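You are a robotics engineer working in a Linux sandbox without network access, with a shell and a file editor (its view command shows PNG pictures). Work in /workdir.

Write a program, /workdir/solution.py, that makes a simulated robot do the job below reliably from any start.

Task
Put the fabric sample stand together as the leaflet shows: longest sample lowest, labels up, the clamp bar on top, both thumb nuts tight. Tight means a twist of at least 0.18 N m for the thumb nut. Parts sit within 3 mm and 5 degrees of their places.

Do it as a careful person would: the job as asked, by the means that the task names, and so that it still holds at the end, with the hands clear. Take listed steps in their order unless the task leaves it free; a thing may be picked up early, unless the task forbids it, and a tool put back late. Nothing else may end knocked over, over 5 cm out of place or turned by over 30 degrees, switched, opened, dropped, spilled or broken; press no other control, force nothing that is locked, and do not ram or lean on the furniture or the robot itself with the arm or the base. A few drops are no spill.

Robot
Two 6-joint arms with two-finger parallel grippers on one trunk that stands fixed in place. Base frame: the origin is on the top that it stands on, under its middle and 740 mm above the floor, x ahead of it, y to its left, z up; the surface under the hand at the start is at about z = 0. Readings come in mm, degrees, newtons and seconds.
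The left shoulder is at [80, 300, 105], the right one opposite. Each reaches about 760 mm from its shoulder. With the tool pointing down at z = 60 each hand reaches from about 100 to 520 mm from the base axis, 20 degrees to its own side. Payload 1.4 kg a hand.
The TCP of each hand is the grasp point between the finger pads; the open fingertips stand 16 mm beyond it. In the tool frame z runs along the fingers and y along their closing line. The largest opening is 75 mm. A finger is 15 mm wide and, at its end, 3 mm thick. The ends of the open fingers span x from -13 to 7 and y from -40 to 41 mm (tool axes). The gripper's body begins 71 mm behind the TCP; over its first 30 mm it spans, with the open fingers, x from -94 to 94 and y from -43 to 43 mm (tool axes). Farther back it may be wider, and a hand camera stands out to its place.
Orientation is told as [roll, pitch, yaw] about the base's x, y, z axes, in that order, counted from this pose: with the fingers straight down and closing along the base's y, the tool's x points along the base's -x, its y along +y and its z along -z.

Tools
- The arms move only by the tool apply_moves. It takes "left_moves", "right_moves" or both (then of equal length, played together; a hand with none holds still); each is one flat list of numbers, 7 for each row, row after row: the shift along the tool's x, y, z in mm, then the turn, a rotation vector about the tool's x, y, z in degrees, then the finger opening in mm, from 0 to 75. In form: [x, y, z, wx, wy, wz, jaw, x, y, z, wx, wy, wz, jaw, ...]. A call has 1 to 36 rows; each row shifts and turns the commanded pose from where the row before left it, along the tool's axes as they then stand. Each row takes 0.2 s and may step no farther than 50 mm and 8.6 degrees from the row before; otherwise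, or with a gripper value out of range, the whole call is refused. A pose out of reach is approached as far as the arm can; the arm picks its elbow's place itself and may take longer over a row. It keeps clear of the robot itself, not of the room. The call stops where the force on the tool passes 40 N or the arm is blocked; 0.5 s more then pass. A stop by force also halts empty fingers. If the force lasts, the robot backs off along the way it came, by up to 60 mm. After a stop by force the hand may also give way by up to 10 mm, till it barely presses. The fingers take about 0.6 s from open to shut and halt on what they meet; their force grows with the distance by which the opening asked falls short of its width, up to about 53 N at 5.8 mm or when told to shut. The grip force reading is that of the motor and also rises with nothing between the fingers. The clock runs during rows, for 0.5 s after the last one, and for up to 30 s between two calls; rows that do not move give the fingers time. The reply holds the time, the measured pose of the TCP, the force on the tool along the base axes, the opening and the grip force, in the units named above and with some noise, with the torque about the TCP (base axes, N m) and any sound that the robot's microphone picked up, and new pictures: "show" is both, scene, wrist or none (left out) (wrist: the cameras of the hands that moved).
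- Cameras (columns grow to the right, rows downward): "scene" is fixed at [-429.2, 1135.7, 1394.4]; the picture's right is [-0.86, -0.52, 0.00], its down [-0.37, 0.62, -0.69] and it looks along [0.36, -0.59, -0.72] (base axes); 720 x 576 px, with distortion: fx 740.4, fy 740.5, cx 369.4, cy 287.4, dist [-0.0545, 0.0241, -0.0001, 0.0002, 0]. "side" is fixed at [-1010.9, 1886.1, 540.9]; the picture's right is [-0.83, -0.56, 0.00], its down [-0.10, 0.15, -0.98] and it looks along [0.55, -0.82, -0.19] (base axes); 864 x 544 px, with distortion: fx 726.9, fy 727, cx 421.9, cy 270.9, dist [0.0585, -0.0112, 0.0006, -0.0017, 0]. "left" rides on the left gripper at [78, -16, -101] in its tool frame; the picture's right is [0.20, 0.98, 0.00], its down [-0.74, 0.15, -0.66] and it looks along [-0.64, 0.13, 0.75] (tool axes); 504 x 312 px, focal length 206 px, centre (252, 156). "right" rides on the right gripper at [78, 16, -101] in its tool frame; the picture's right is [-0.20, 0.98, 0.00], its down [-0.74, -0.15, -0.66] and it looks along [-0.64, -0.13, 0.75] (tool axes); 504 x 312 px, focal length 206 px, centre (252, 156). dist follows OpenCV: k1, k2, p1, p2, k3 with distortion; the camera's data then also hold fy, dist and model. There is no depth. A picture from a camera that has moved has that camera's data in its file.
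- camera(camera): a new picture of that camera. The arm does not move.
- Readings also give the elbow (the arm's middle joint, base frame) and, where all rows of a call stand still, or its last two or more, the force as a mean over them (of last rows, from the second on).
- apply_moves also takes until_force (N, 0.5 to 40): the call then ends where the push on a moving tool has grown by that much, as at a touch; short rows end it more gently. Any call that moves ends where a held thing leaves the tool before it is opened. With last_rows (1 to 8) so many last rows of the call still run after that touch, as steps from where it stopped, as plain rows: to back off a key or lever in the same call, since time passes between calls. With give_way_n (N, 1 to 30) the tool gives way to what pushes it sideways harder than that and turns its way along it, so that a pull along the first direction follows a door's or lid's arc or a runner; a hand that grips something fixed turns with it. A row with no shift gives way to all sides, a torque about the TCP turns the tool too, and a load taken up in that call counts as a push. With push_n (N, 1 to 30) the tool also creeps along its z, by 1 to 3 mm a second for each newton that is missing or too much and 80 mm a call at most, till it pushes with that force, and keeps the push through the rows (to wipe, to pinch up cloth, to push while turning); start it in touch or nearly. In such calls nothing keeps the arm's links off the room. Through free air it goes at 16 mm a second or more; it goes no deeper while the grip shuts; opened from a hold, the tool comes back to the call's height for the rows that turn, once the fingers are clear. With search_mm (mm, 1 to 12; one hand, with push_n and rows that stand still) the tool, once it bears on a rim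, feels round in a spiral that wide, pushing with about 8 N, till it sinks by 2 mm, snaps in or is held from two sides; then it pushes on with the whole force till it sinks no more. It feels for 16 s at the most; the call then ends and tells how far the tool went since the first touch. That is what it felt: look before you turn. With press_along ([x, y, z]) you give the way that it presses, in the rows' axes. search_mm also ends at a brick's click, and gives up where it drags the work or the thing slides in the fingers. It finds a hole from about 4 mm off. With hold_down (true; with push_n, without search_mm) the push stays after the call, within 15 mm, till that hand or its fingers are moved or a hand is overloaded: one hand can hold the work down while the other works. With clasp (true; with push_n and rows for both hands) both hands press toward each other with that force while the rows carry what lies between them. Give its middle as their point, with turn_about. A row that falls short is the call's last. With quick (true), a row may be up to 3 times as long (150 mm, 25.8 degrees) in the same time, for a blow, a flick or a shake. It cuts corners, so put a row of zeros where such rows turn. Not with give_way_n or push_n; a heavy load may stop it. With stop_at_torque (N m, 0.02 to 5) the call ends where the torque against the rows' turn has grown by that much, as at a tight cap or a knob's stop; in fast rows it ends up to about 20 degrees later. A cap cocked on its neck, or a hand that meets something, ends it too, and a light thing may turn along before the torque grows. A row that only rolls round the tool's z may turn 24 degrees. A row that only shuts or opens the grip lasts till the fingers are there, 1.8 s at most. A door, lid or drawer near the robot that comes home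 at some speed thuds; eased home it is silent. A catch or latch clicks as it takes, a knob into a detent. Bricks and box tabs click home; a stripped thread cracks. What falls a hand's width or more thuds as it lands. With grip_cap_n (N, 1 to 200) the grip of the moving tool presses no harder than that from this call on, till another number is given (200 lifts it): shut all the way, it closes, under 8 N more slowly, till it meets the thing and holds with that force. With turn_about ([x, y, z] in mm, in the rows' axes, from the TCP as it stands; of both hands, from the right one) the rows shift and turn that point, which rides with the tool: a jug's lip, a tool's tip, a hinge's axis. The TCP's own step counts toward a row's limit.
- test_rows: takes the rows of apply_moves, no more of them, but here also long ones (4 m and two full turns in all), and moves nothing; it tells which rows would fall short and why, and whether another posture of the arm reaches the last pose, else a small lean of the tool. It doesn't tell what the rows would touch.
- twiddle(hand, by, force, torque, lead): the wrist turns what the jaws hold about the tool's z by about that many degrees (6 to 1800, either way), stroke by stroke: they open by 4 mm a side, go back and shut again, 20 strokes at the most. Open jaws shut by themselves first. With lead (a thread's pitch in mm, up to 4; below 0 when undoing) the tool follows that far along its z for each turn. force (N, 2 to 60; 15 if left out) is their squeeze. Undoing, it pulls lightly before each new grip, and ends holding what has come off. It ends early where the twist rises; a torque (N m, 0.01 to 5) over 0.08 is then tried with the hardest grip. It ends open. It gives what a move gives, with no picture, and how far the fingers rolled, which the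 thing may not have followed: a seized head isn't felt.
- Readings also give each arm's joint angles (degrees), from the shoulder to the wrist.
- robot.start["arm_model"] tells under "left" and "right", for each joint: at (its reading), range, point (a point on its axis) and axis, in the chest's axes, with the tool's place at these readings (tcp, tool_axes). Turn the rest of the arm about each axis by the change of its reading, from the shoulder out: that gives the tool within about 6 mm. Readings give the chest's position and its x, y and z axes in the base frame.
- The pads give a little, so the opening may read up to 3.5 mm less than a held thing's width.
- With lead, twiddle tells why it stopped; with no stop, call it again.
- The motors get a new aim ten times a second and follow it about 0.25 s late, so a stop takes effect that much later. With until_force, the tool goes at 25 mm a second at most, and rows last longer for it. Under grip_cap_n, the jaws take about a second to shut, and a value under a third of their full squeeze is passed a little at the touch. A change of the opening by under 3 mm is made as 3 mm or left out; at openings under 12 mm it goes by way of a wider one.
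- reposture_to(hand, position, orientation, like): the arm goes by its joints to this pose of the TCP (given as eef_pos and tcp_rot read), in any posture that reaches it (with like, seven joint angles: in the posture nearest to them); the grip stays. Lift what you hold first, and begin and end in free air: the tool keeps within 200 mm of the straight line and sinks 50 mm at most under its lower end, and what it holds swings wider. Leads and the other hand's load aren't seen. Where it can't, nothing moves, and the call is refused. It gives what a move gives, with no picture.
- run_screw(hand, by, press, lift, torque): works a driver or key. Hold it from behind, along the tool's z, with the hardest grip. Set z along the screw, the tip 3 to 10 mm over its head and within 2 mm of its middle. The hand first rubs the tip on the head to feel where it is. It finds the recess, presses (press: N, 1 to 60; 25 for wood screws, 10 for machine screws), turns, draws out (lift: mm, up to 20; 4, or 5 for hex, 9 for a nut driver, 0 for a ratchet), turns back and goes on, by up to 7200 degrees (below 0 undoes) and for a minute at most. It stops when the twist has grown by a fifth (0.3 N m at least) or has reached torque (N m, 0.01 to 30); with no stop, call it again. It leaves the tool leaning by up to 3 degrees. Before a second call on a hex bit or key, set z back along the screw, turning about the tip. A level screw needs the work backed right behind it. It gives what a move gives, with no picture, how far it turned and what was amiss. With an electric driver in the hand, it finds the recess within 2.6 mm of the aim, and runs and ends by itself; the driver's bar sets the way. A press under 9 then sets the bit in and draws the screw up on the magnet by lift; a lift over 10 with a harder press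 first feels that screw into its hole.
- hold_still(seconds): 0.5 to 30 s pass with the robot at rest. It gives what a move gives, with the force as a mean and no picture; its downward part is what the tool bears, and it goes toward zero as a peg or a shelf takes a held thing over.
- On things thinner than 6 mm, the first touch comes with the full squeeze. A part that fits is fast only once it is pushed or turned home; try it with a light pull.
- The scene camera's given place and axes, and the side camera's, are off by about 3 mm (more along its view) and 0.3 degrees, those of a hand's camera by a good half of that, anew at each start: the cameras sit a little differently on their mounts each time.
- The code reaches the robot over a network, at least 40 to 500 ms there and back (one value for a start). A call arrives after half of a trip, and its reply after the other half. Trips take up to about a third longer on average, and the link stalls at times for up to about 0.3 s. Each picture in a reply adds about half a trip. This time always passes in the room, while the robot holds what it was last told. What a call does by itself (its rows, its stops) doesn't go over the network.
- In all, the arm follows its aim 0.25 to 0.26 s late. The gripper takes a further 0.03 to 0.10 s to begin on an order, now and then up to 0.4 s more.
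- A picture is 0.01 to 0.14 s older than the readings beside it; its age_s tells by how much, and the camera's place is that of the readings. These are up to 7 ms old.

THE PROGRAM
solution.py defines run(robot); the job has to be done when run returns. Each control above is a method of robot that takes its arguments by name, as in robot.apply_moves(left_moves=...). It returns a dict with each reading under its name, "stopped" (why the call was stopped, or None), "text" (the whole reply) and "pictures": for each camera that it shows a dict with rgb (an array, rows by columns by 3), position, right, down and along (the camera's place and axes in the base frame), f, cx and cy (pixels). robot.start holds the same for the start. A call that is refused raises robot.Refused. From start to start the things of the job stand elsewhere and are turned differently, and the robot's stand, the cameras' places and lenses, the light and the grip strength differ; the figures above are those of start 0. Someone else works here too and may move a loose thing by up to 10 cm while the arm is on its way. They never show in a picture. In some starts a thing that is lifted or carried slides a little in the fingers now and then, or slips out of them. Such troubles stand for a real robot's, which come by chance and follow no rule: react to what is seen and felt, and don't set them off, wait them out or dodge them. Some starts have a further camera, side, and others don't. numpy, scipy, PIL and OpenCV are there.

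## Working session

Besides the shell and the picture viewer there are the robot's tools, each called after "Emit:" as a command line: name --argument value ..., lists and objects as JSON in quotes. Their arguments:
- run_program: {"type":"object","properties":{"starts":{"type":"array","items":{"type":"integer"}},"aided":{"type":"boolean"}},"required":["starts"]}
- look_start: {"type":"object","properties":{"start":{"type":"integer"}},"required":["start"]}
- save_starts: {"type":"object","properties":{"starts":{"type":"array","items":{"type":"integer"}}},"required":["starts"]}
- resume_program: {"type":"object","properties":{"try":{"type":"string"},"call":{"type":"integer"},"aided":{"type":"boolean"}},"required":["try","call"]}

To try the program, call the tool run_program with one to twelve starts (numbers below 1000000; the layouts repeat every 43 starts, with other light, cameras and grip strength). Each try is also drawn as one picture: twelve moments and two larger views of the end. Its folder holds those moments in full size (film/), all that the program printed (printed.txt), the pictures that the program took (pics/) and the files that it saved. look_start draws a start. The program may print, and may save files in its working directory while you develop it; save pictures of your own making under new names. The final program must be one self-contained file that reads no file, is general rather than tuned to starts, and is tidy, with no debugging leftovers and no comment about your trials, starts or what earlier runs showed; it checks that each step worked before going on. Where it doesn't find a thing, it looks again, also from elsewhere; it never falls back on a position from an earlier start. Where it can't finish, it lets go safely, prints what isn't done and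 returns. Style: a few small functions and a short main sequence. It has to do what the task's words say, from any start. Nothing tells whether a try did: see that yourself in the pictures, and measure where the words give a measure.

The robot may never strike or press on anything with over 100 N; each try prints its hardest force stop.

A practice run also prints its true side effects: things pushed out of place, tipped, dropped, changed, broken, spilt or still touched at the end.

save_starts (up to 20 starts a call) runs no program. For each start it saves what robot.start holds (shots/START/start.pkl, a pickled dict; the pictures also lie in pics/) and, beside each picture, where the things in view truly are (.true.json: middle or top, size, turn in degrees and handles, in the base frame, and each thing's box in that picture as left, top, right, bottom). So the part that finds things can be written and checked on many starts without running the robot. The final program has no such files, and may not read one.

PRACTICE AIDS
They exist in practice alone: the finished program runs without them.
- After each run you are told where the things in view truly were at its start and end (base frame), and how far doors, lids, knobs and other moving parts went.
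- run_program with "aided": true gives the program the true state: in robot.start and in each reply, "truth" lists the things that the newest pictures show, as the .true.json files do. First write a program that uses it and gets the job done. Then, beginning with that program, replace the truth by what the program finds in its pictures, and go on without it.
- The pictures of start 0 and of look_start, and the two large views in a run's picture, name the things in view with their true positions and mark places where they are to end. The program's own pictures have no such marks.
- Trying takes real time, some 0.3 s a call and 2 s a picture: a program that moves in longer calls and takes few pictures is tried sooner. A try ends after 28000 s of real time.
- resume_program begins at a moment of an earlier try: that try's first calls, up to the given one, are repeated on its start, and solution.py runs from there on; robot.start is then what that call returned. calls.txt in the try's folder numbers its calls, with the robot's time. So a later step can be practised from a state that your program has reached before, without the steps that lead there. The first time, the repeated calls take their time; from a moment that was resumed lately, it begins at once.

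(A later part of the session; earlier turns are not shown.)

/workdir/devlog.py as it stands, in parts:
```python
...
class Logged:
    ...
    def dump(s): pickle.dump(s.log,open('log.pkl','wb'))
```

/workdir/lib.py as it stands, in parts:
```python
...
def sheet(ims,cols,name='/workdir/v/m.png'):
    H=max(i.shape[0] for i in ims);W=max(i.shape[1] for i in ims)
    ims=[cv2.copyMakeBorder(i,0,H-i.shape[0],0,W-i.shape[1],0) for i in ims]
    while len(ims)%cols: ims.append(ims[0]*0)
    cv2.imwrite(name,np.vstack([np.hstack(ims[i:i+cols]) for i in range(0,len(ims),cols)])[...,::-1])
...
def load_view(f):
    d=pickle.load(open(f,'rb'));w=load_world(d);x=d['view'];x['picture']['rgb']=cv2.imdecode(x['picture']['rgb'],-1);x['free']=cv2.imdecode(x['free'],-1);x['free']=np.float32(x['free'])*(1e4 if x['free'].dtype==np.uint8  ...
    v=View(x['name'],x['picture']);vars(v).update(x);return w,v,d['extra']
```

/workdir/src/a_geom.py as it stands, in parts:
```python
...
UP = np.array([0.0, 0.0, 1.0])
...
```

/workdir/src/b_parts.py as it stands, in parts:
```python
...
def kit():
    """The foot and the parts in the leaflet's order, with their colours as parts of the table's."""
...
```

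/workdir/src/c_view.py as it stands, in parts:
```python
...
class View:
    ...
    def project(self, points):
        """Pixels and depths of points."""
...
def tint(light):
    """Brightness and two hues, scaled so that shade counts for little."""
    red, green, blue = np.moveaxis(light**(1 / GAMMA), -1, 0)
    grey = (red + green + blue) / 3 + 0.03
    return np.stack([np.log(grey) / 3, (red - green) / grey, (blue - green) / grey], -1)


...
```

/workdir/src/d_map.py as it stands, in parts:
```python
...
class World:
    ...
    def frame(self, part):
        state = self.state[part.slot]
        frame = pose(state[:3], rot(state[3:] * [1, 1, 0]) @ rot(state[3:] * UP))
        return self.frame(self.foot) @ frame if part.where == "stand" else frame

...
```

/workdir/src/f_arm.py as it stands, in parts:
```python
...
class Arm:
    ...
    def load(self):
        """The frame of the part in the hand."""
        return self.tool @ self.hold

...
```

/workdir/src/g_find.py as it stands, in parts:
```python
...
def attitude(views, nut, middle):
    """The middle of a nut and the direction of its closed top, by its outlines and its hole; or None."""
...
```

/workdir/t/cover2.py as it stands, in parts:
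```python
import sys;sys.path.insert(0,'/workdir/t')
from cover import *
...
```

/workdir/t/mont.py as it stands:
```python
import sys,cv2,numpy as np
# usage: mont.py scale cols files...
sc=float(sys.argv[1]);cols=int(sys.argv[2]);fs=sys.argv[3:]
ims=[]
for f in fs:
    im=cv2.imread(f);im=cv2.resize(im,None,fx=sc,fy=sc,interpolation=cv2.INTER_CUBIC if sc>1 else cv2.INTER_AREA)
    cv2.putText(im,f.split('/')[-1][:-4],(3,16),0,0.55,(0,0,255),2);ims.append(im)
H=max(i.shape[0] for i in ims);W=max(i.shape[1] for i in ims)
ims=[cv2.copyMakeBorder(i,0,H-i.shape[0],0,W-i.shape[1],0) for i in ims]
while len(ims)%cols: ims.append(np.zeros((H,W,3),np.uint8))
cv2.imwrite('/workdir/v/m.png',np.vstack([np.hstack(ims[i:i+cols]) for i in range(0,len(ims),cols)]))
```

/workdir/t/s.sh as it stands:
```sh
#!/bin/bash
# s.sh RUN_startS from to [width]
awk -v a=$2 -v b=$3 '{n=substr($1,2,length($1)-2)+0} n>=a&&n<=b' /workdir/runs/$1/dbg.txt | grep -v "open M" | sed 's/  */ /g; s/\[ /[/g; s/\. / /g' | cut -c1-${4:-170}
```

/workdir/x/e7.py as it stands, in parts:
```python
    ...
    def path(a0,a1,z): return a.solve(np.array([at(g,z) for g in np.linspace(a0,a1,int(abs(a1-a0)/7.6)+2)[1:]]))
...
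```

```bash
cd /workdir; t/s.sh 034_start365 16 80 220; ls runs/034_start365 | head -20; sed -n 1,80p devlog.py
```

```text
[16] obs scene dcam 0.3 0.0 foot navy teal gree yell red beig grey clam seco | lost 
[16] PLAN t=68 navy sample [356 -276 -0 2.] ('mount', 'right', 0.6, array([37.7, 0 , 0 , 180 ]), 15, array([-3 , 0 , 19.8, 0 ]))
[21] obs right dcam 0.6 0.2 foot navy yell grey | lost 
[23] obs right dcam 0.5 0.1 navy yell grey | lost 
[24] over [-0.2 -0.7 14.4 0.1 0.2 0.2] [356 -275.9 0 2 ] [([353.0, -274.0, 4.0], -88.0, 0)]
[26] grip 49.1 54.7 tip [393.5 -274.2 2 ] F [0.3, -1.5, 8.7] M [0.1, 0.21, -0.01]
[27] held d [-0.3 -1.1 -0.2 0.1 -0.2 -0.6] [47 1.] holes 2 tip [38.2 1.6 2 ] load [355.7 -276.6 -0.2 1.4] [([353.0, -276.0, 4.0], -89.0, 0)]
[30] obs right dcam 1.0 0.3 foot grey seco | lost 
[33] tap [-0.1 6 ] [-1 5.6 1 ] hov z 9.4 rot [-0.9 1 0.2] F [-2.7, -1.6, 4.3]
[38] tap [0 0.] [0.7 -0.6 0.8] hov z 7.5 rot [-0.8 0.9 -0 ] F [-2.5, -3.3, 4.9]
[40] tap [-0.5 0.2] [-0.8 -0 1 ] hov z 9.7 rot [-0.9 0.7 -0.2] F [-2.2, -2.2, 5.1]
[42] tap [0.2 1 ] [0 1.6 0.8] hov z 10.5 rot [-0.7 1 0.1] F [-2.7, -2.2, 4.9]
[45] tap [0.8 0.5] [0.1 -0.4 1 ] hov z 7.7 rot [-0.8 0.9 0.2] F [-2.0, -3.1, 4.8]
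[48] tap [1 0.8] [1.4 0.2 0.7] hov z 9.3 rot [-0.9 1.1 0.2] F [-2.3, -1.6, 5.0]
[53] tap [-0.5 -1.5] [0.8 -0.9 0.9] hov z 12.6 rot [-0.9 1 0.1] F [-1.9, -1.6, 4.9]
[55] tap [-1 -1.2] [-1.6 -1.8 0.6] hov z 10.9 rot [-1.1 1 0 ] F [-0.5, -0.6, 5.5]
[57] tap [-1.2 1 ] [-1.6 0.1 -1.5] hov z 7.8 rot [-1 1 0.1] F [-2.4, -1.6, 3.1]
[58] STOP stopped in row 7 (right hand): the held thing left the tool; the commanded pose is now the measured one right joints allow a turn about the tool's z of: [80.0, -160.0] stopped in row 7 (right hand): the held th
[58] TROUBLE the right arm was stopped
[63] obs right dcam 1.5 0.3 foot navy teal yell grey | lost 
[64] REPLACE navy sample [-35.5 -66.6 -50.3 -5.1 20.6 -22.1]
[64] obs scene dcam 0.2 0.0 foot navy teal gree yell red beig grey clam firs seco | lost 
[64] PLAN t=209 navy sample [306.5 -83.6 17.6 -20.6] ('mount', 'right', 2.2, array([75.3, 0 , 0 , 180 ]), 15, array([-3 , 0 , 19.8, 0 ]))
[66] obs right dcam 1.3 0.1 foot? navy? yell grey | lost 
[68] obs right dcam 0.3 0.2 foot? navy? yell grey | lost 
[68] TROUBLE the navy sample isn't where it was
[72] obs right dcam 0.2 0.1 foot navy teal yell grey | lost 
[73] REPLACE navy sample [-21.9 -52.1 -57.7 -13.4 18.2 -25 ]
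[73] obs scene dcam 0.1 0.0 foot navy teal gree yell red beig grey clam firs seco | lost 
[73] PLAN t=333 navy sample [303.3 -83.3 13.2 -12.8] ('mount', 'right', 3.2, array([37.7, 0 , 0 , 180 ]), 15, array([-3 , 0 , 19.8, 0 ]))
[75] obs right dcam 0.5 0.1 foot? navy? yell grey seco | lost 
[77] obs right dcam 0.6 0.2 foot? navy? yell grey clam | lost 
[77] TROUBLE the navy sample isn't where it was
calls.txt
ck0016.pkl
ck0061.pkl
ck0064.pkl
ck0070.pkl
ck0073.pkl
ck0079.pkl
ck0082.pkl
ck0085.pkl
ck0088.pkl
ck0091.pkl
ck0094.pkl
ck0099.pkl
ck0102.pkl
ck0107.pkl
ck0112.pkl
ck0117.pkl
ck0120.pkl
ck0123.pkl
ck0128.pkl
import pickle,time,sys
import numpy as np
class Logged:
    """wraps the robot, keeps every call and reply"""
    def __init__(s,robot,first=0):
        s._r=robot;s.start=robot.start;s.Refused=robot.Refused;s.log=[dict(name='start',kw={},reply=dict(robot.start))];s.n=first
        s.f=open('dbg.txt','w')
    def say(s,*a):
        print(f'[{s.n}]',*a,file=s.f,flush=True)
    def __getattr__(s,name):
        fn=getattr(s._r,name)
        def call(**kw):
            t=time.time();r=fn(**kw);s.n+=1
            s.log.append(dict(name=name,kw=kw,reply={**r,'pictures':{k:{a:b for a,b in v.items() if a!='rgb'} for k,v in r.get('pictures',{}).items()}},n=s.n,dt=time.time()-t))
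            if r.get('stopped') or 'out of reach' in r['text']: s.say('STOP',r['stopped'],' '.join(l for l in r['text'].split('\n') if not l.startswith(('left_','right_','chest','clock')))[:300])
            return r
        return call
    def dump(s): pickle.dump(s.log,open('log.pkl','wb'))
```

```bash
cd /workdir; ls runs/034_start365/d00{63,64,66,68,72}.jpg; python3 t/mont.py 0.7 2 runs/034_start365/d00{63,64,66,68}.jpg; python3 - <<'E'
import pickle
L=pickle.load(open('/workdir/runs/034_start365/log.pkl','rb'))
for e in L:
    if e.get('n') in (57,58,59,60,61,62,63,64,68,77,479,713,722) and 'truth' in e['reply']:
        print(e['n'],e['name'],[(t['name'],t['centre'],t['yaw'],t['tilt']) for t in e['reply']['truth'] if 'navy' in t['name'] or t['size'][1]in(250,280)])
E
```

```text
runs/034_start365/d0063.jpg
runs/034_start365/d0064.jpg
runs/034_start365/d0066.jpg
runs/034_start365/d0068.jpg
runs/034_start365/d0072.jpg
57 apply_moves [('fabric sample', [313.0, -31.0, 99.0], -89.0, 2), ('sample stand foot', [315.0, -30.0, 49.0], -90.0, 0)]
58 apply_moves [('fabric sample', [316.0, -33.0, 82.0], -92.0, 28), ('sample stand foot', [315.0, -30.0, 49.0], -90.0, 0)]
59 apply_moves [('fabric sample', [316.0, -33.0, 82.0], -92.0, 28), ('sample stand foot', [315.0, -30.0, 49.0], -90.0, 0)]
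60 apply_moves [('fabric sample', [316.0, -33.0, 82.0], -92.0, 28), ('sample stand foot', [315.0, -30.0, 49.0], -90.0, 0)]
61 reposture_to [('fabric sample', [316.0, -33.0, 82.0], -92.0, 28), ('sample stand foot', [315.0, -30.0, 49.0], -90.0, 0)]
62 apply_moves [('fabric sample', [316.0, -33.0, 82.0], -92.0, 28), ('sample stand foot', [315.0, -30.0, 49.0], -90.0, 0)]
63 camera [('fabric sample', [316.0, -33.0, 82.0], -92.0, 28), ('sample stand foot', [315.0, -30.0, 49.0], -90.0, 0)]
64 camera [('fabric sample', [316.0, -33.0, 82.0], -92.0, 28), ('sample stand foot', [315.0, -30.0, 49.0], -90.0, 0)]
68 camera [('fabric sample', [315.0, -35.0, 78.0], -78.0, 26), ('sample stand foot', [315.0, -30.0, 49.0], -90.0, 0)]
77 camera [('fabric sample', [314.0, -40.0, 82.0], -59.0, 54), ('sample stand foot', [315.0, -30.0, 49.0], -90.0, 0)]
479 camera [('fabric sample', [315.0, -40.0, 83.0], -54.0, 61), ('sample stand foot', [315.0, -30.0, 49.0], -90.0, 0)]
713 reposture_to [('fabric sample', [316.0, -41.0, 78.0], -75.0, 22), ('sample stand foot', [315.0, -30.0, 49.0], -90.0, 0)]
722 camera [('fabric sample', [316.0, -41.0, 78.0], -75.0, 22), ('sample stand foot', [315.0, -30.0, 49.0], -90.0, 0)]
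```

View /workdir/v/m.png

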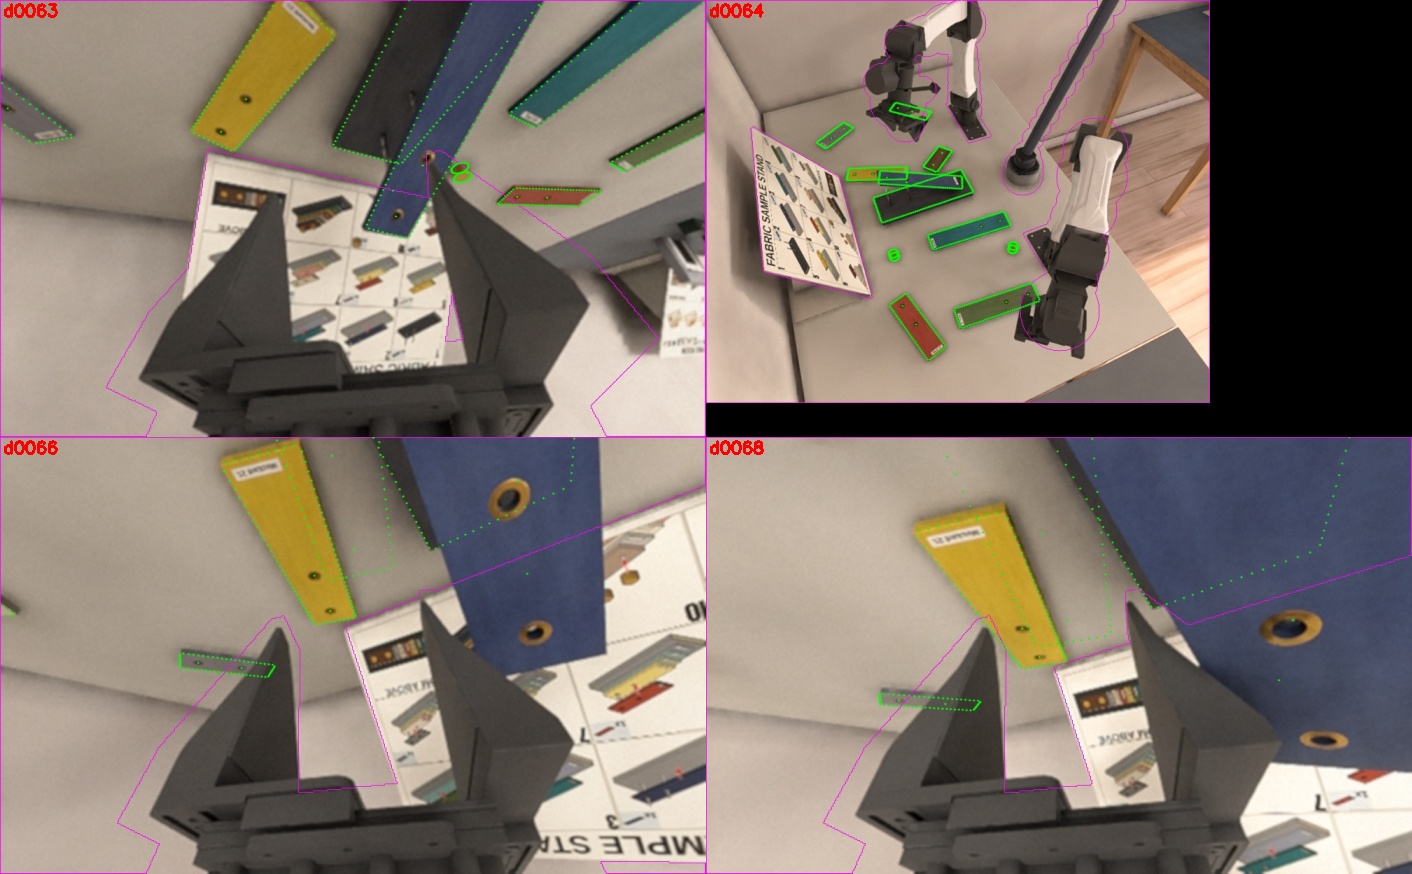

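```bash
cd /workdir; for s in 352 361 369; do echo == $s; awk '/PLAN.*thumb/{f=1} f' runs/034_start$s/dbg.txt | grep -E "DROP|fell|TROUBLE|ATTITUDE|PLAN|let go" | sed 's/  */ /g; s/\[ /[/g; s/\. / /g; s/array//g' | cut -c1-200 | head -36; done
```

```text
== 352
[321] PLAN t=933 first thumb nut [172.7 97.2 0 -0 ] ('mount', 'right', 0.9, ([0.4, 1.6, 0 , -105 ]), 33, ([100 , 0 , 91.5, -30 ]))
[332] DROP first thumb nut [455.8 30.3 209.6 -0.9]
[333] fell [([428.0, 125.0, 9.0], -129.0, 0), ([495.0, 178.0, 9.0], -96.0, 0)]
[333] TROUBLE dropped first
[346] ATTITUDE 3 (([426.9, 122.8, 8.2]), ([-8., 3., 5.])) [([428.0, 125.0, 9.0], -129.0, 0), ([495.0, 178.0, 9.0], -96.0, 0)]
[346] PLAN t=984 first thumb nut [426.9 122.8 0 0 ] ('turn', 'left', 9.8, ([0.7, -0.2, 5.4, 165 ]), 14, ([284.7, -78.1, 25.5, 30 ]))
[354] let go [294.1 -72.7 8.7 -129.8] [290.5 -74.8 0 0 ] [([293.0, -73.0, 15.0], 103.0, 42), ([495.0, 178.0, 9.0], -96.0, 0)]
[362] ATTITUDE 3 (([305.5, -69.3, 8.1]), ([7., -6., -4.])) [([306.0, -67.0, 9.0], 96.0, 0), ([495.0, 178.0, 9.0], -96.0, 0)]
[362] PLAN t=1021 first thumb nut [305.5 -69.3 0 0 ] ('turn', 'right', 11.8, ([-1.4, 1.4, 6.1, 135 ]), 42, ([281.3, -75 , 23.7, 180 ]))
[372] let go [300.6 -76.4 14.7 84.7] [294.3 -76.4 0 0 ] [([298.0, -74.0, 14.0], 96.0, 85), ([495.0, 178.0, 9.0], -96.0, 0)]
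[382] ATTITUDE 3 (([297.1, -81.7, 13.6]), ([1., -4., 9.])) [([298.0, -80.0, 14.0], 90.0, 90), ([495.0, 178.0, 9.0], -96.0, 0)]
[382] PLAN t=1065 first thumb nut [297.1 -81.7 5.2 0 ] ('turn', 'left', 9.4, ([0.2, -0.7, 5.4, 105 ]), 14, ([286.9, -69.7, 25.5, 120 ]))
[386] TROUBLE the fingers didn't close on the first thumb nut as they should
[395] ATTITUDE 3 (([296.8, -81.7, 13.8]), ([1., -9., 4.])) [([298.0, -80.0, 14.0], 105.0, 90), ([495.0, 178.0, 9.0], -96.0, 0)]
[395] PLAN t=1089 first thumb nut [296.8 -81.7 5.5 0 ] ('turn', 'right', 9.6, ([0 , 1.4, 5.7, -90 ]), 28, ([295.3, -78.1, 25.5, 150 ]))
[401] TROUBLE the fingers didn't close on the first thumb nut as they should
[412] ATTITUDE 3 (([299.3, -82.7, 13.1]), ([-10., 1., -1.])) [([300.0, -80.0, 13.0], 90.0, 90), ([495.0, 178.0, 9.0], -96.0, 0)]
[412] PLAN t=1125 first thumb nut [299.3 -82.7 4.8 0 ] ('turn', 'left', 10.0, ([2 , 0 , 6.1, 180 ]), 42, ([296.2, 106.2, 23.7, -135 ]))
[420] let go [283.4 94.6 13.4 46.3] [287.8 99 0 0 ] [([292.0, 101.0, 12.0], 149.0, 7), ([495.0, 178.0, 9.0], -96.0, 0)]
[430] ATTITUDE 3 (([291.6, 99.7, 7.3]), ([6., 7., -3.])) [([292.0, 102.0, 9.0], 149.0, 0), ([495.0, 178.0, 9.0], -96.0, 0)]
[430] PLAN t=1162 first thumb nut [291.6 99.7 0 0 ] ('turn', 'left', 11.1, ([-1 , -1.7, 6.1, 60 ]), 42, ([296.2, 106.2, 23.7, -135 ]))
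[440] let go [282.5 93.6 15.1 138.9] [286.8 98.1 0 0 ] [([293.0, 102.0, 14.0], -45.0, 84), ([495.0, 178.0, 9.0], -96.0, 0)]
[450] ATTITUDE 3 (([293.3, 102.6, 12.8]), ([7., 7., 2.])) [([293.0, 104.0, 14.0], -44.0, 90), ([495.0, 178.0, 9.0], -96.0, 0)]
[450] PLAN t=1197 first thumb nut [293.3 102.6 4.5 0 ] ('turn', 'left', 9.7, ([-1 , -1 , 5.7, -135 ]), 28, ([258.8, -93.8, 23.7, 135 ]))
[460] let go [270.7 -107.3 12.4 -116.5] [266.6 -103.2 0 0 ] [([265.0, -98.0, 13.0], -146.0, 20), ([495.0, 178.0, 9.0], -96.0, 0)]
[468] ATTITUDE 3 (([262.4, -99.2, 7.6]), ([-6., 7., 3.])) [([264.0, -98.0, 9.0], -147.0, 0), ([495.0, 178.0, 9.0], -96.0, 0)]
[468] PLAN t=1233 first thumb nut [262.4 -99.2 0 0 ] ('turn', 'left', 10.0, ([0.5, -0.5, 5.4, 135 ]), 14, ([296.2, 106.2, 23.7, -135 ]))
[476] let go [283.5 95.1 11.5 106.5] [287 98.6 0 0 ] [([292.0, 101.0, 16.0], -52.0, 57), ([495.0, 178.0, 9.0], -96.0, 0)]
[486] ATTITUDE 3 (([279.5, 87.1, 8.3]), ([6., 7., -4.])) [([280.0, 90.0, 9.0], -59.0, 0), ([495.0, 178.0, 9.0], -96.0, 0)]
[486] PLAN t=1268 first thumb nut [279.5 87.1 0 0 ] ('turn', 'left', 12.2, ([-1 , -1.7, 6.1, -120 ]), 42, ([258.8, -93.8, 23.7, 135 ]))
[496] let go [272.1 -107.2 13.7 -131.8] [267.7 -102.8 0 0 ] [([270.0, -105.0, 14.0], -138.0, 85), ([495.0, 178.0, 9.0], -96.0, 0)]
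[504] ATTITUDE 3 (([269.7, -105 , 13.1]), ([-7., 7., -2.])) [([271.0, -103.0, 14.0], -135.0, 90), ([495.0, 178.0, 9.0], -96.0, 0)]
[504] PLAN t=1304 first thumb nut [269.7 -105 4.8 0 ] ('turn', 'left', 9.8, ([1.4, -1.4, 6.1, 135 ]), 42, ([296.2, 106.2, 23.7, -135 ]))
[510] TROUBLE the left arm was stopped
[527] ATTITUDE 3 (([275.3, 98.7, 7.7]), ([6., 8., -2.])) [([277.0, 101.0, 9.0], -83.0, 0), ([495.0, 178.0, 9.0], -96.0, 0)]
[527] PLAN t=1358 first thumb nut [275.3 98.7 0 0 ] ('turn', 'left', 10.7, ([-1 , -1.7, 6.1, 60 ]), 42, ([296.2, 106.2, 23.7, -135 ]))
== 361
[471] PLAN t=1514 first thumb nut [376.4 -93.8 -0 -0 ] ('mount', 'right', 0.4, ([0.5, 0.5, 0 , -135 ]), 15, ([100 , 0 , 91.5, -30 ]))
[484] DROP first thumb nut [533.8 -204.2 134.4 -31 ]
[485] fell [([530.0, -52.0, 9.0], 168.0, 0), ([569.0, -184.0, 9.0], -73.0, 180)]
[485] TROUBLE dropped first
[496] ATTITUDE 3 (([570 , -182.5, 7.8]), ([-6., -7., -5.])) [([530.0, -52.0, 9.0], 168.0, 0), ([569.0, -184.0, 9.0], -73.0, 180)]
[496] PLAN t=1553 first thumb nut [570 -182.5 0 0 ] ('turn', 'right', 13.3, ([1.4, 1.5, 6.1, -150 ]), 43, ([310.7, -92.5, 23.7, -60 ]))
[504] let go [319.9 -105 12.7 46.2] [315.7 -100.3 0 0 ] [([530.0, -52.0, 9.0], 168.0, 0), ([316.0, -98.0, 14.0], 27.0, 96)]
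[514] ATTITUDE 3 (([314.7, -97.8, 12.8]), ([6., -8., 2.])) [([530.0, -52.0, 9.0], 168.0, 0), ([315.0, -97.0, 13.0], 29.0, 90)]
[514] PLAN t=1596 first thumb nut [314.7 -97.8 4.5 0 ] ('turn', 'right', 10.7, ([0.2, 0.9, 5.5, -60 ]), 18, ([310.7, -92.5, 23.7, -60 ]))
[524] let go [317.5 -107.2 12.1 5.7] [316.5 -102.2 0 0 ] [([530.0, -52.0, 9.0], 168.0, 0), ([316.0, -98.0, 15.0], 34.0, 33)]
[534] ATTITUDE 3 (([310.3, -91.7, 7.6]), ([-5., 7., 5.])) [([530.0, -52.0, 9.0], 168.0, 0), ([311.0, -92.0, 9.0], 38.0, 0)]
[534] PLAN t=1634 first thumb nut [310.3 -91.7 0 0 ] ('turn', 'right', 9.4, ([0 , 0 , 5.3, -60 ]), 0, ([310.7, 17.5, 23.7, -120 ]))
[544] let go [317.4 31.8 9.4 -52.7] [315.6 28.7 0 0 ] [([530.0, -52.0, 9.0], 168.0, 0), ([314.0, 25.0, 15.0], -23.0, 42)]
[554] ATTITUDE 3 (([319.8, 35.7, 8.6]), ([-7., 4., 6.])) [([530.0, -52.0, 9.0], 168.0, 0), ([320.0, 36.0, 9.0], -25.0, 0)]
[554] PLAN t=1672 first thumb nut [319.8 35.7 0 0 ] ('turn', 'left', 9.7, ([0.6, -0.4, 5.4, 150 ]), 14, ([286.9, 69.7, 25.5, 60 ]))
[562] let go [292.5 79.9 8.3 -81.5] [290.5 76.3 0 0 ] [([530.0, -52.0, 9.0], 168.0, 0), ([294.0, 76.0, 15.0], -112.0, 42)]
[572] ATTITUDE 3 (([302.2, 86.1, 7.8]), ([-6., -8., 2.])) [([530.0, -52.0, 9.0], 168.0, 0), ([302.0, 86.0, 9.0], -117.0, 0)]
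[572] PLAN t=1703 first thumb nut [302.2 86.1 0 0 ] ('turn', 'right', 10.1, ([1 , 1.7, 6.1, -120 ]), 42, ([288.4, -94.1, 25.5, -75 ]))
[580] let go [292.7 -107.6 14.8 26.7] [290.9 -101.4 0 0 ] [([530.0, -52.0, 9.0], 168.0, 0), ([291.0, -98.0, 16.0], -69.0, 70)]
[590] ATTITUDE 3 (([291.2, -93.4, 13.3]), ([-3., 9., -1.])) [([530.0, -52.0, 9.0], 168.0, 0), ([292.0, -92.0, 14.0], 15.0, 90)]
[590] PLAN t=1735 first thumb nut [291.2 -93.4 5 0 ] ('turn', 'left', 9.7, ([0.5, -1.9, 6.1, 105 ]), 42, ([283.8, 68.8, 23.7, 45 ]))
[598] let go [294.6 82 13 -46.5] [290.2 77.6 0 0 ] [([530.0, -52.0, 9.0], 168.0, 0), ([291.0, 75.0, 12.0], -116.0, 7)]
[608] ATTITUDE 3 (([291.2, 73.6, 7.6]), ([-6., -7., 3.])) [([530.0, -52.0, 9.0], 168.0, 0), ([291.0, 75.0, 9.0], -116.0, 0)]
[608] PLAN t=1766 first thumb nut [291.2 73.6 0 0 ] ('turn', 'right', 9.9, ([1 , 1 , 5.7, -135 ]), 28, ([288.4, -94.1, 25.5, -75 ]))
[616] let go [293.4 -107.8 13.4 44.4] [291.9 -102.5 0 0 ] [([530.0, -52.0, 9.0], 168.0, 0), ([292.0, -99.0, 16.0], -45.0, 56)]
[626] ATTITUDE 3 (([294.4, -116.3, 7.8]), ([-6., 7., 3.])) [([530.0, -52.0, 9.0], 168.0, 0), ([295.0, -115.0, 9.0], -60.0, 0)]
[626] PLAN t=1798 first thumb nut [294.4 -116.3 0 0 ] ('turn', 'right', 12.5, ([0.8, -0.5, 5.5, -75 ]), 18, ([310.7, 67.5, 23.7, -120 ]))
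[636] let go [317.8 83.7 12.1 -30.1] [316.9 78.7 0 0 ] [([530.0, -52.0, 9.0], 168.0, 0), ([317.0, 79.0, 16.0], -95.0, 57)]
[644] ATTITUDE 3 (([306.2, 76.4, 12.8]), ([-6., -8., -1.])) [([530.0, -52.0, 9.0], 168.0, 0), ([306.0, 75.0, 14.0], -30.0, 90)]
[644] PLAN t=1827 first thumb nut [306.2 76.4 4.5 0 ] ('turn', 'right', 9.8, ([1 , 1.7, 6.1, -120 ]), 42, ([310.7, -92.5, 23.7, -60 ]))
[652] let go [318.2 -107.3 13.2 33.5] [315.1 -101.8 0 0 ] [([530.0, -52.0, 9.0], 168.0, 0), ([314.0, -99.0, 13.0], -17.0, 7)]
[662] ATTITUDE 3 (([313.1, -98.3, 7.8]), ([-6., 7., 3.])) [([530.0, -52.0, 9.0], 168.0, 0), ([314.0, -98.0, 9.0], -16.0, 0)]
[662] PLAN t=1859 first thumb nut [313.1 -98.3 0 0 ] ('turn', 'left', 9.8, ([1 , -1 , 5.7, 135 ]), 28, ([286.9, 69.7, 25.5, 60 ]))
[670] let go [293.9 81.8 11.2 -58.5] [291.1 77 0 0 ] [([530.0, -52.0, 9.0], 168.0, 0), ([294.0, 76.0, 16.0], -74.0, 56)]
[680] ATTITUDE 3 (([299.9, 89 , 7.8]), ([-6., -8., 2.])) [([530.0, -52.0, 9.0], 168.0, 0), ([299.0, 90.0, 9.0], -76.0, 0)]
[680] PLAN t=1891 first thumb nut [299.9 89 0 0 ] ('turn', 'right', 10.1, ([1 , 1.7, 6.1, -120 ]), 42, ([288.4, -94.1, 25.5, -75 ]))
== 369
[337] PLAN t=1146 first thumb nut [161.4 25.3 -0 0 ] ('mount', 'right', 0.5, ([0.3, 1.2, 0 , -105 ]), 24, ([100 , 0 , 91.5, -45 ]))
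[348] DROP first thumb nut [162.4 84.5 149.6 3.9]
[349] fell [([162.0, 116.0, 9.0], -176.0, 180), ([187.0, 134.0, 9.0], -150.0, 0)]
[349] TROUBLE dropped first
[364] ATTITUDE 3 (([163.5, 118.3, 9.2]), ([-8., -5., 3.])) [([162.0, 116.0, 9.0], -176.0, 180), ([187.0, 134.0, 9.0], -150.0, 0)]
[364] PLAN t=1199 first thumb nut [163.5 118.3 0 0 ] ('turn', 'left', 10.0, ([0.5, 0.5, 5.4, 45 ]), 14, ([290 , 58.7, 23.7, 90 ]))
[374] let go [288.7 43.4 8.2 29.8] [288.7 48.3 0 0 ] [([290.0, 51.0, 15.0], -148.0, 124), ([187.0, 134.0, 9.0], -150.0, 0)]
[384] ATTITUDE 3 (([291.7, 33.3, 10.6]), ([-6., 7., 3.])) [([293.0, 32.0, 9.0], -119.0, 180), ([187.0, 134.0, 9.0], -150.0, 0)]
[384] PLAN t=1243 first thumb nut [291.7 33.3 0 0 ] ('turn', 'left', 17.3, ([0.6, -2 , 6.1, 90 ]), 43, ([318 , 75.8, 26.6, -165 ]))
[394] let go [310.3 70.1 14.1 108.4] [315.8 73 0 0 ] [([320.0, 73.0, 14.0], -40.0, 124), ([187.0, 134.0, 9.0], -150.0, 0)]
[402] ATTITUDE 3 (([298.1, 70.5, 9.8]), ([6., -5., -6.])) [([300.0, 70.0, 9.0], -37.0, 180), ([187.0, 134.0, 9.0], -150.0, 0)]
[402] PLAN t=1285 first thumb nut [298.1 70.5 0 0 ] ('turn', 'left', 20.0, ([0 , 0 , 5.3, 135 ]), 0, ([306.3, 75 , 23.7, 180 ]))
[410] let go [322.7 75.6 9.4 53.6] [319.1 75.6 0 0 ] [([317.0, 75.0, 14.0], 10.0, 138), ([187.0, 134.0, 9.0], -150.0, 0)]
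[418] ATTITUDE 3 (([331.6, 72.8, 9.1]), ([-7., 5., 4.])) [([333.0, 72.0, 9.0], -5.0, 180), ([187.0, 134.0, 9.0], -150.0, 0)]
[418] PLAN t=1314 first thumb nut [331.6 72.8 0 0 ] ('turn', 'left', 9.8, ([0.6, -0.4, 5.4, 150 ]), 14, ([296.2, 56.2, 23.7, -135 ]))
[426] let go [283.9 44.4 11.7 92.1] [287.3 47.9 0 0 ] [([292.0, 48.0, 15.0], 85.0, 124), ([187.0, 134.0, 9.0], -150.0, 0)]
[436] ATTITUDE 3 (([281.8, 37.7, 9.3]), ([6., 7., 4.])) [([282.0, 36.0, 9.0], 66.0, 180), ([187.0, 134.0, 9.0], -150.0, 0)]
[436] PLAN t=1346 first thumb nut [281.8 37.7 0 0 ] ('turn', 'right', 11.9, ([-0.6, 0.2, 5.4, -105 ]), 12, ([307.5, 95.7, 23.7, -150 ]))
[444] let go [321.4 101.1 8 -57 ] [317.6 100.9 0 0 ] [([315.0, 95.0, 14.0], 9.0, 141), ([187.0, 134.0, 9.0], -150.0, 0)]
[452] ATTITUDE 3 (([321.8, 100.7, 8.6]), ([-9., -4., -3.])) [([323.0, 98.0, 9.0], 13.0, 180), ([187.0, 134.0, 9.0], -150.0, 0)]
[452] PLAN t=1374 first thumb nut [321.8 100.7 0 0 ] ('turn', 'left', 10.6, ([1.9, 0.5, 6.1, -165 ]), 42, ([296.2, 56.2, 23.7, -135 ]))
[462] let go [283.6 44.5 14.7 -24.8] [288 48.9 0 0 ] [([294.0, 50.0, 14.0], 21.0, 96), ([187.0, 134.0, 9.0], -150.0, 0)]
[472] ATTITUDE 3 (([292 , 55.4, 12.1]), ([-7., -7., -1.])) [([293.0, 53.0, 13.0], -45.0, 90), ([187.0, 134.0, 9.0], -150.0, 0)]
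[472] PLAN t=1411 first thumb nut [292 55.4 3.8 0 ] ('turn', 'right', 10.9, ([1.8, 0.9, 6.1, -135 ]), 43, ([222.5, -129.3, 23.7, 150 ]))
[480] let go [208.6 -120.2 14.1 -121.5] [213.3 -124.3 0 0 ] [([218.0, -128.0, 13.0], 162.0, 6), ([187.0, 134.0, 9.0], -150.0, 0)]
[490] ATTITUDE 3 (([218.3, -127.1, 8.3]), ([-4., 9., 2.])) [([220.0, -128.0, 9.0], 161.0, 0), ([187.0, 134.0, 9.0], -150.0, 0)]
[490] PLAN t=1459 first thumb nut [218.3 -127.1 0 0 ] ('turn', 'left', 9.9, ([0.4, -0.6, 5.4, 120 ]), 14, ([296.2, 56.2, 23.7, -135 ]))
[498] let go [283.7 45.1 12.1 117.3] [287.1 48.6 0 0 ] [([291.0, 48.0, 16.0], -77.0, 56), ([187.0, 134.0, 9.0], -150.0, 0)]
[508] ATTITUDE 3 (([280.1, 36.4, 9.1]), ([5., 8., 4.])) [([281.0, 34.0, 9.0], -86.0, 0), ([187.0, 134.0, 9.0], -150.0, 0)]
[508] PLAN t=1505 first thumb nut [280.1 36.4 0 0 ] ('turn', 'right', 11.7, ([-0.6, 0.2, 5.4, -105 ]), 12, ([307.5, 95.7, 23.7, -150 ]))
[516] let go [322.3 102.6 12.5 -57.1] [318.4 102.3 0 0 ] [([318.0, 97.0, 15.0], -131.0, 42), ([187.0, 134.0, 9.0], -150.0, 0)]
[524] ATTITUDE 3 (([325.9, 102.3, 7.8]), ([-6., -8., 2.])) [([328.0, 101.0, 9.0], -139.0, 0), ([187.0, 134.0, 9.0], -150.0, 0)]
[524] PLAN t=1536 first thumb nut [325.9 102.3 0 0 ] ('turn', 'left', 10.3, ([1 , 1 , 5.7, -135 ]), 28, ([296.2, 56.2, 23.7, -135 ]))
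[534] let go [283.7 44.4 14.3 -26.5] [287.8 48.5 0 0 ] [([294.0, 51.0, 16.0], -149.0, 70), ([187.0, 134.0, 9.0], -150.0, 0)]
[544] ATTITUDE 3 (([290.3, 63 , 12.1]), ([7., 7., 1.])) [([291.0, 61.0, 13.0], 135.0, 90), ([187.0, 134.0, 9.0], -150.0, 0)]
[544] PLAN t=1577 first thumb nut [290.3 63 3.8 0 ] ('turn', 'left', 9.7, ([-1 , -1 , 5.7, -135 ]), 28, ([290 , 58.7, 23.7, 90 ]))
```

```bash
cd /workdir; cat t/att.py; cat t/nutcrop.py; cat lib.py | head -70
```

```text
import sys;sys.path.insert(0,'/workdir')
from lib import *
def get(d,n):
    x=pickle.load(open(f'runs/{d}/o{n:04d}.pkl','rb'))['view'];pic=x['picture'];pic['rgb']=cv2.imdecode(pic['rgb'],-1)
    v=View(x['name'],pic);v.camera=x['camera'];f=cv2.imdecode(x['free'],-1);v.free=np.float32(f)*(1e4 if f.dtype==np.uint8 else 1);return v
nut=kit()[-1]
if __name__=='__main__':
  for d,ns,c in (('033_start338',(265,278,291),(150,180,8)),('033_start338',(291,313,326),(140,190,8)),('033_start338',(302,313,326),(140,190,8)),('033_start338',(244,246),(120,240,8)),('033_start338',(517,528),(440,-76,8)),('027_start147',(180,182,191),(250,13,8))):
    V=[get(d,n) for n in ns];t=time.time();print(attitude(V,nut,np.array(c,float)),round(time.time()-t,1))
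    u=V[0].project(np.array(c,float)[None])[0];T=tint(V[0].image)@[0,1,-1];print('  brass',np.percentile(cv2.getRectSubPix(np.float32(T),(50,50),tuple(u[0])),[5,30,50,70,80,90,98]))
import sys;sys.path.insert(0,'/workdir')
from lib import *
ims=[]
for d,rng in (('033_start338',[(242,328),(515,533)]),('027_start147',[(160,196)])):
    L=pickle.load(open(f'runs/{d}/log.pkl','rb'))
    for e in L:
        f=f"runs/{d}/o{e.get('n',0):04d}.pkl"
        if e['name']=='camera' and e['kw']['camera']!='scene' and any(a<=e['n']<=b for a,b in rng) and os.path.exists(f):
            x=pickle.load(open(f,'rb'))['view'];pic=x['picture'];pic['rgb']=cv2.imdecode(pic['rgb'],-1)
            v=View(x['name'],pic);v.camera=x['camera'];T=[t for t in e['reply'].get('truth',[]) if 'nut' in t['name'] and t['centre'][2]<30]
            for t in T:
                u,z=v.project(np.array(t['centre'],float))
                if 20<z<300 and 0<u[0]<504 and 0<u[1]<312:
                    im=cv2.getRectSubPix(pic['rgb'],(90,90),tuple(map(float,u)));im=cv2.resize(im,None,fx=2.2,fy=2.2,interpolation=cv2.INTER_CUBIC)
                    cv2.putText(im,f"{e['n']} t{t['tilt']} z{z:.0f}",(3,14),0,0.5,(255,0,0),1);ims.append(im)
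print(len(ims));sheet(ims[:32],8)
import glob,pickle,json,os,time
for _f in sorted(glob.glob('/workdir/src/[a-y]_*.py')): exec(compile(open(_f).read(),_f,'exec'))
np.set_printoptions(precision=2,suppress=True,linewidth=170)
def truth(s):
    T={}
    for f in sorted(glob.glob(f'/workdir/shots/{s%43}/pics/*.true.json')):
        for th in json.load(open(f))['things']: T[(th['name'],tuple(th['centre']))]=th
    return list(T.values())
def true_frames(world,things):
    out={};nuts=[p for p in world.parts if p.kind=='nut']
    for t in things:
        if t['name']=='thumb nut': p=nuts.pop(0)
        elif t['name'] in('fabric sample','clamp bar','sample stand foot'): p=[p for p in world.parts if p.size[0]==t['size'][1]][0]
        else: continue
        out[p]=planar(*t['centre'][:2],t['yaw']+90)
    return out
def draw(view,items,k=2,mask=False):
    im=cv2.resize(view.picture['rgb'],None,fx=k,fy=k,interpolation=cv2.INTER_CUBIC)
    if mask:
        cs,_=cv2.findContours(cv2.resize(np.uint8(view.free>9e3),None,fx=k,fy=k),cv2.RETR_LIST,cv2.CHAIN_APPROX_NONE);cv2.drawContours(im,cs,-1,(255,0,255))
    for p,F in items:
        P=p.outline()[0]+[0,0,p.size[2]]
        if p.kind=='foot': P=np.r_[P,POSTS]
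        elif p.kind!='nut': P=np.r_[P,p.holes]
        else: P=np.r_[P,p.outline()[0]]
        uv,z=view.project(apply(F,P))
        for u in uv[z>20]:
            if abs(u).max()<3000: cv2.circle(im,tuple(np.int32((u*k+(k-1)/2)*16)),int(14),(0,255,0),-1,cv2.LINE_AA,4)
    return im
def sheet(ims,cols,name='/workdir/v/m.png'):
    H=max(i.shape[0] for i in ims);W=max(i.shape[1] for i in ims)
    ims=[cv2.copyMakeBorder(i,0,H-i.shape[0],0,W-i.shape[1],0) for i in ims]
    while len(ims)%cols: ims.append(ims[0]*0)
    cv2.imwrite(name,np.vstack([np.hstack(ims[i:i+cols]) for i in range(0,len(ims),cols)])[...,::-1])
def true_world(s):
    w=World(pickle.load(open(f'/workdir/shots/{s}/start.pkl','rb')));T=truth(s)
    for p,F in true_frames(w,T).items(): w.place(p,F,spread=1.0)
    l=[t for t in T if 'leaflet' in t['name']]
    w.leaflet=planar(*l[0]['centre'][:2],l[0]['yaw']+90)@pose((-93,0,0)) if l else planar(664,-192,-3)@pose((-93,0,0))
    w.bench=w.frame(w.foot);w.parked={s:parking(w,s) for s in BASES}
    return w
SURVEYS=sorted(glob.glob('/workdir/runs/024_start*'))
def replay(d,w=None):
    """yields (world, name, picture, opening, slack) for each picture of a logged run, keeping world.postures"""
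    L=pickle.load(open(d+'/log.pkl','rb'))
    width={s:75. for s in BASES}
    for e in L:
        r=e['reply']
        for s in BASES:
            if s+'_eef_pos' in r: w.postures[s]=inverse(s,read_pose(r,s));width[s]=r[s+'_width']
        if e['name']=='start': yield 'scene',r['pictures']['scene'],0,0
        if e['name']=='camera':
            n=e['kw']['camera'];yield n,r['pictures'][n],width.get(n,0),e.get('slack',0)
def world_for(d,true=True):
    s=int(d.split('start')[-1]);w=World(pickle.load(open(d+'/log.pkl','rb'))[0]['reply']);tw=true_world(s%43)
    if true:
        for p,q in zip(w.parts,tw.parts): w.place(p,tw.frame(q),spread=1.0)
        w.bench,w.leaflet=tw.bench,tw.leaflet
    return w,tw
def dump_world(w): return dict(world={k:v for k,v in vars(w).items() if k not in('parts','foot')},parts=[dict(vars(p)) for p in w.parts])
def load_world(d):
    w=World(pickle.load(open('/workdir/shots/0/start.pkl','rb')));vars(w).update(d['world'])
    for p,v in zip(w.parts,d['parts']): vars(p).update({k:x for k,x in v.items() if k not in('size','colour')})
    return w
def dump_view(w,v,f,**extra):
    pic={**v.picture,'rgb':cv2.imencode('.png',v.picture['rgb'])[1]}
    pickle.dump(dict(dump_world(w),view={**{k:x for k,x in vars(v).items() if k not in('image','picture','free')},'picture':pic,'free':cv2.imencode('.png',np.uint16(np.clip(v.free,0,1e4)))[1]},extra=extra),open(f,'wb'))
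def load_view(f):
    d=pickle.load(open(f,'rb'));w=load_world(d);x=d['view'];x['picture']['rgb']=cv2.imdecode(x['picture']['rgb'],-1);x['free']=cv2.imdecode(x['free'],-1);x['free']=np.float32(x['free'])*(1e4 if x['free'].dtype==np.uint8 else 1)
    v=View(x['name'],x['picture']);vars(v).update(x);return w,v,d['extra']
```

```bash
cd /workdir; export OMP_NUM_THREADS=1 OPENBLAS_NUM_THREADS=1; cat > t/attset.py <<'E'
import sys;sys.path.insert(0,'/workdir');sys.path.insert(0,'/workdir/t')
from lib import *
import re
def cases(pattern='034_*'):
    out=[]
    for d in sorted(glob.glob('/workdir/runs/'+pattern)):
        obs=[]
        for l in open(d+'/dbg.txt'):
            m=re.match(r'\[(\d+)\]\s+obs (left|right)',l)
            if m: obs.append(int(m[1]))
            m=re.match(r'\[(\d+)\]\s+ATTITUDE (\d) (.*?) (\[\(\[.*)',l)
            if m:
                T=eval(m[4]);k=int(m[2]);w,v,_=load_view(f'{d}/o{obs[-k]:04d}.pkl')
                nut=[p for p in w.parts if p.kind=='nut' and p.where!='stand'][0]
                mid=w.frame(nut)[:3,3]+UP*8.3
                t=min(T,key=lambda t:norm(np.array(t[0])-mid))
                out.append((d,obs[-k:],mid,t,m[3]))
    return out
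def views(c): return [load_view(f'{c[0]}/o{n:04d}.pkl')[1] for n in c[1]]
if __name__=='__main__':
    C=cases();pickle.dump(C,open('/workdir/t/attset.pkl','wb'));print(len(C))
    from collections import Counter;print(Counter((c[0][-3:],c[3][2]) for c in C))
    ims=[]
    for c in C[::7][:12]:
        for v in views(c):
            u,z=v.project(np.array(c[3][0],float))
            im=cv2.getRectSubPix(v.picture['rgb'],(70,70),tuple(map(float,u)));im=cv2.resize(im,None,fx=2.6,fy=2.6,interpolation=cv2.INTER_CUBIC)
            cv2.putText(im,f"{c[0][-3:]} t{c[3][2]} z{z:.0f}",(3,14),0,0.5,(255,0,0),1);ims.append(im)
    sheet(ims,9)
E
python3 t/attset.py
```

```text
73
Counter({('358', 0): 13, ('352', 0): 9, ('361', 0): 9, ('354', 40): 8, ('352', 90): 6, ('354', 0): 6, ('369', 180): 6, ('369', 0): 6, ('361', 90): 5, ('369', 90): 3, ('354', 90): 1, ('361', 180): 1})
```

View /workdir/v/m.png

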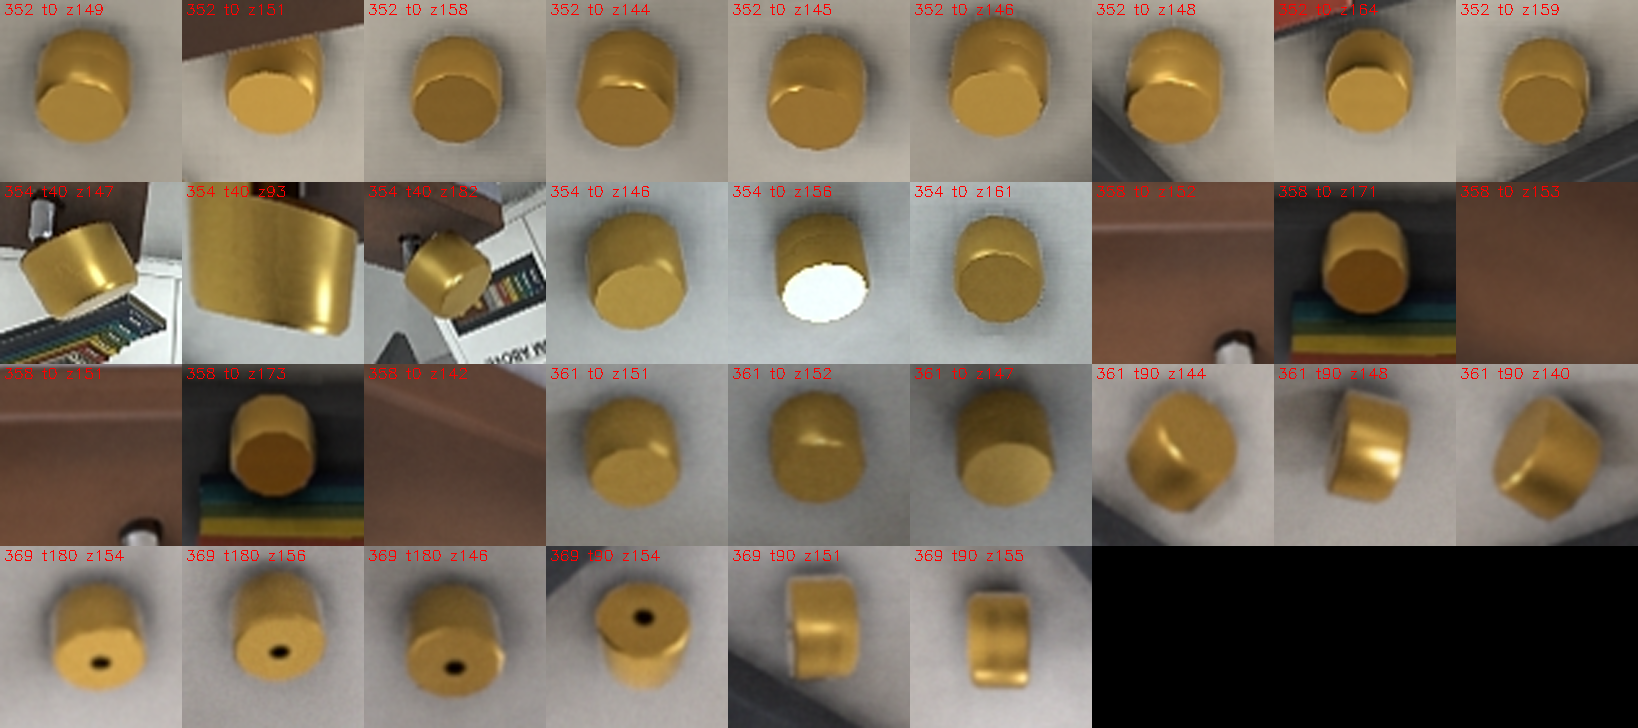

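```bash
cd /workdir; export OMP_NUM_THREADS=1 OPENBLAS_NUM_THREADS=1; cat > t/att2.py <<'E'
import sys;sys.path.insert(0,'/workdir');sys.path.insert(0,'/workdir/t')
from attset import *
C=pickle.load(open('/workdir/t/attset.pkl','rb'));nut=kit()[-1]
ims=[]
def sil(v,mid,ax,u,k,im,col):
    B=np.linalg.svd(ax[None])[2];a=np.radians(np.arange(0,360,10))
    P=np.concatenate([mid+s*8.3*ax+13.3*(np.outer(np.cos(a),B[1])+np.outer(np.sin(a),B[2])) for s in(-1,1)])
    px=(v.project(P)[0]-u+34.5+0.5)*k-0.5
    cv2.polylines(im,[cv2.convexHull(np.int32(px.round()))],True,col,1)
for i in (0,7,21,42,49,63):
    c=C[i];V=views(c);r=attitude(V,nut,c[2]);print(c[3],r)
    for v in V:
        u,z=v.project(np.array(c[3][0],float))
        for src in (v.picture['rgb'],np.uint8(np.repeat((np.clip(-10 * tint(v.image)[..., 2] - 3.3, -1, 1)*127+127)[...,None],3,2))):
            im=cv2.getRectSubPix(src,(70,70),tuple(map(float,u)));im=cv2.resize(im,None,fx=3,fy=3,interpolation=cv2.INTER_CUBIC)
            sil(v,r[0],r[1],u,3,im,(255,0,0));sil(v,r[0],UP,u,3,im,(0,255,0));ims.append(im)
sheet(ims,6)
E
python3 t/att2.py
```

```text
([428.0, 125.0, 9.0], -129.0, 0) (array([427.4 , 123.79,   8.71]), array([0.22, 0.82, 0.53]))
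([264.0, -98.0, 9.0], -147.0, 0) (array([263.11, -99.98,   7.8 ]), array([-0.03, -0.19,  0.98]))
([472.0, -70.0, 101.0], 147.0, 40) NoneTraceback (most recent call last):
  File "/workdir/t/att2.py", line 16, in <module>
    sil(v,r[0],r[1],u,3,im,(255,0,0));sil(v,r[0],UP,u,3,im,(0,255,0));ims.append(im)
          ~^^^
TypeError: 'NoneType' object is not subscriptable
```

```bash
cd /workdir; export OMP_NUM_THREADS=1 OPENBLAS_NUM_THREADS=1; sed -i 's/for i in (0,7,21,42,49,63)/for i in (0,7,14,43,49,63)/' t/att2.py; sed -i 's/print(c\[3\],r)/print(c[3],r,c[4]);r=r or (c[2],UP)/' t/att2.py; python3 t/att2.py
```

```text
([428.0, 125.0, 9.0], -129.0, 0) (array([427.4 , 123.79,   8.71]), array([0.22, 0.82, 0.53])) (array([426.9, 122.8,   8.2]), array([-8.,  3.,  5.]))
([264.0, -98.0, 9.0], -147.0, 0) (array([263.11, -99.98,   7.8 ]), array([-0.03, -0.19,  0.98])) (array([262.4, -99.2,   7.6]), array([-6.,  7.,  3.]))
([337.0, 95.0, 9.0], 119.0, 0) (array([335.31,  93.36,   7.69]), array([-0.78,  0.5 , -0.37])) (array([335.3,  92.9,   8.2]), array([-1., -4.,  9.]))
([569.0, -184.0, 9.0], -73.0, 180) (array([ 570.21, -183.01,    8.76]), array([-0.25, -0.08, -0.96])) (array([ 570. , -182.5,    7.8]), array([-6., -7., -5.]))
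([291.0, 75.0, 9.0], -116.0, 0) (array([290.96,  74.06,   7.3 ]), array([-0.65, -0.71,  0.27])) (array([291.2,  73.6,   7.6]), array([-6., -7.,  3.]))
([323.0, 98.0, 9.0], 13.0, 180) (array([322.35, 100.4 ,   8.8 ]), array([-0.87, -0.4 , -0.3 ])) (array([321.8, 100.7,   8.6]), array([-9., -4., -3.]))
```

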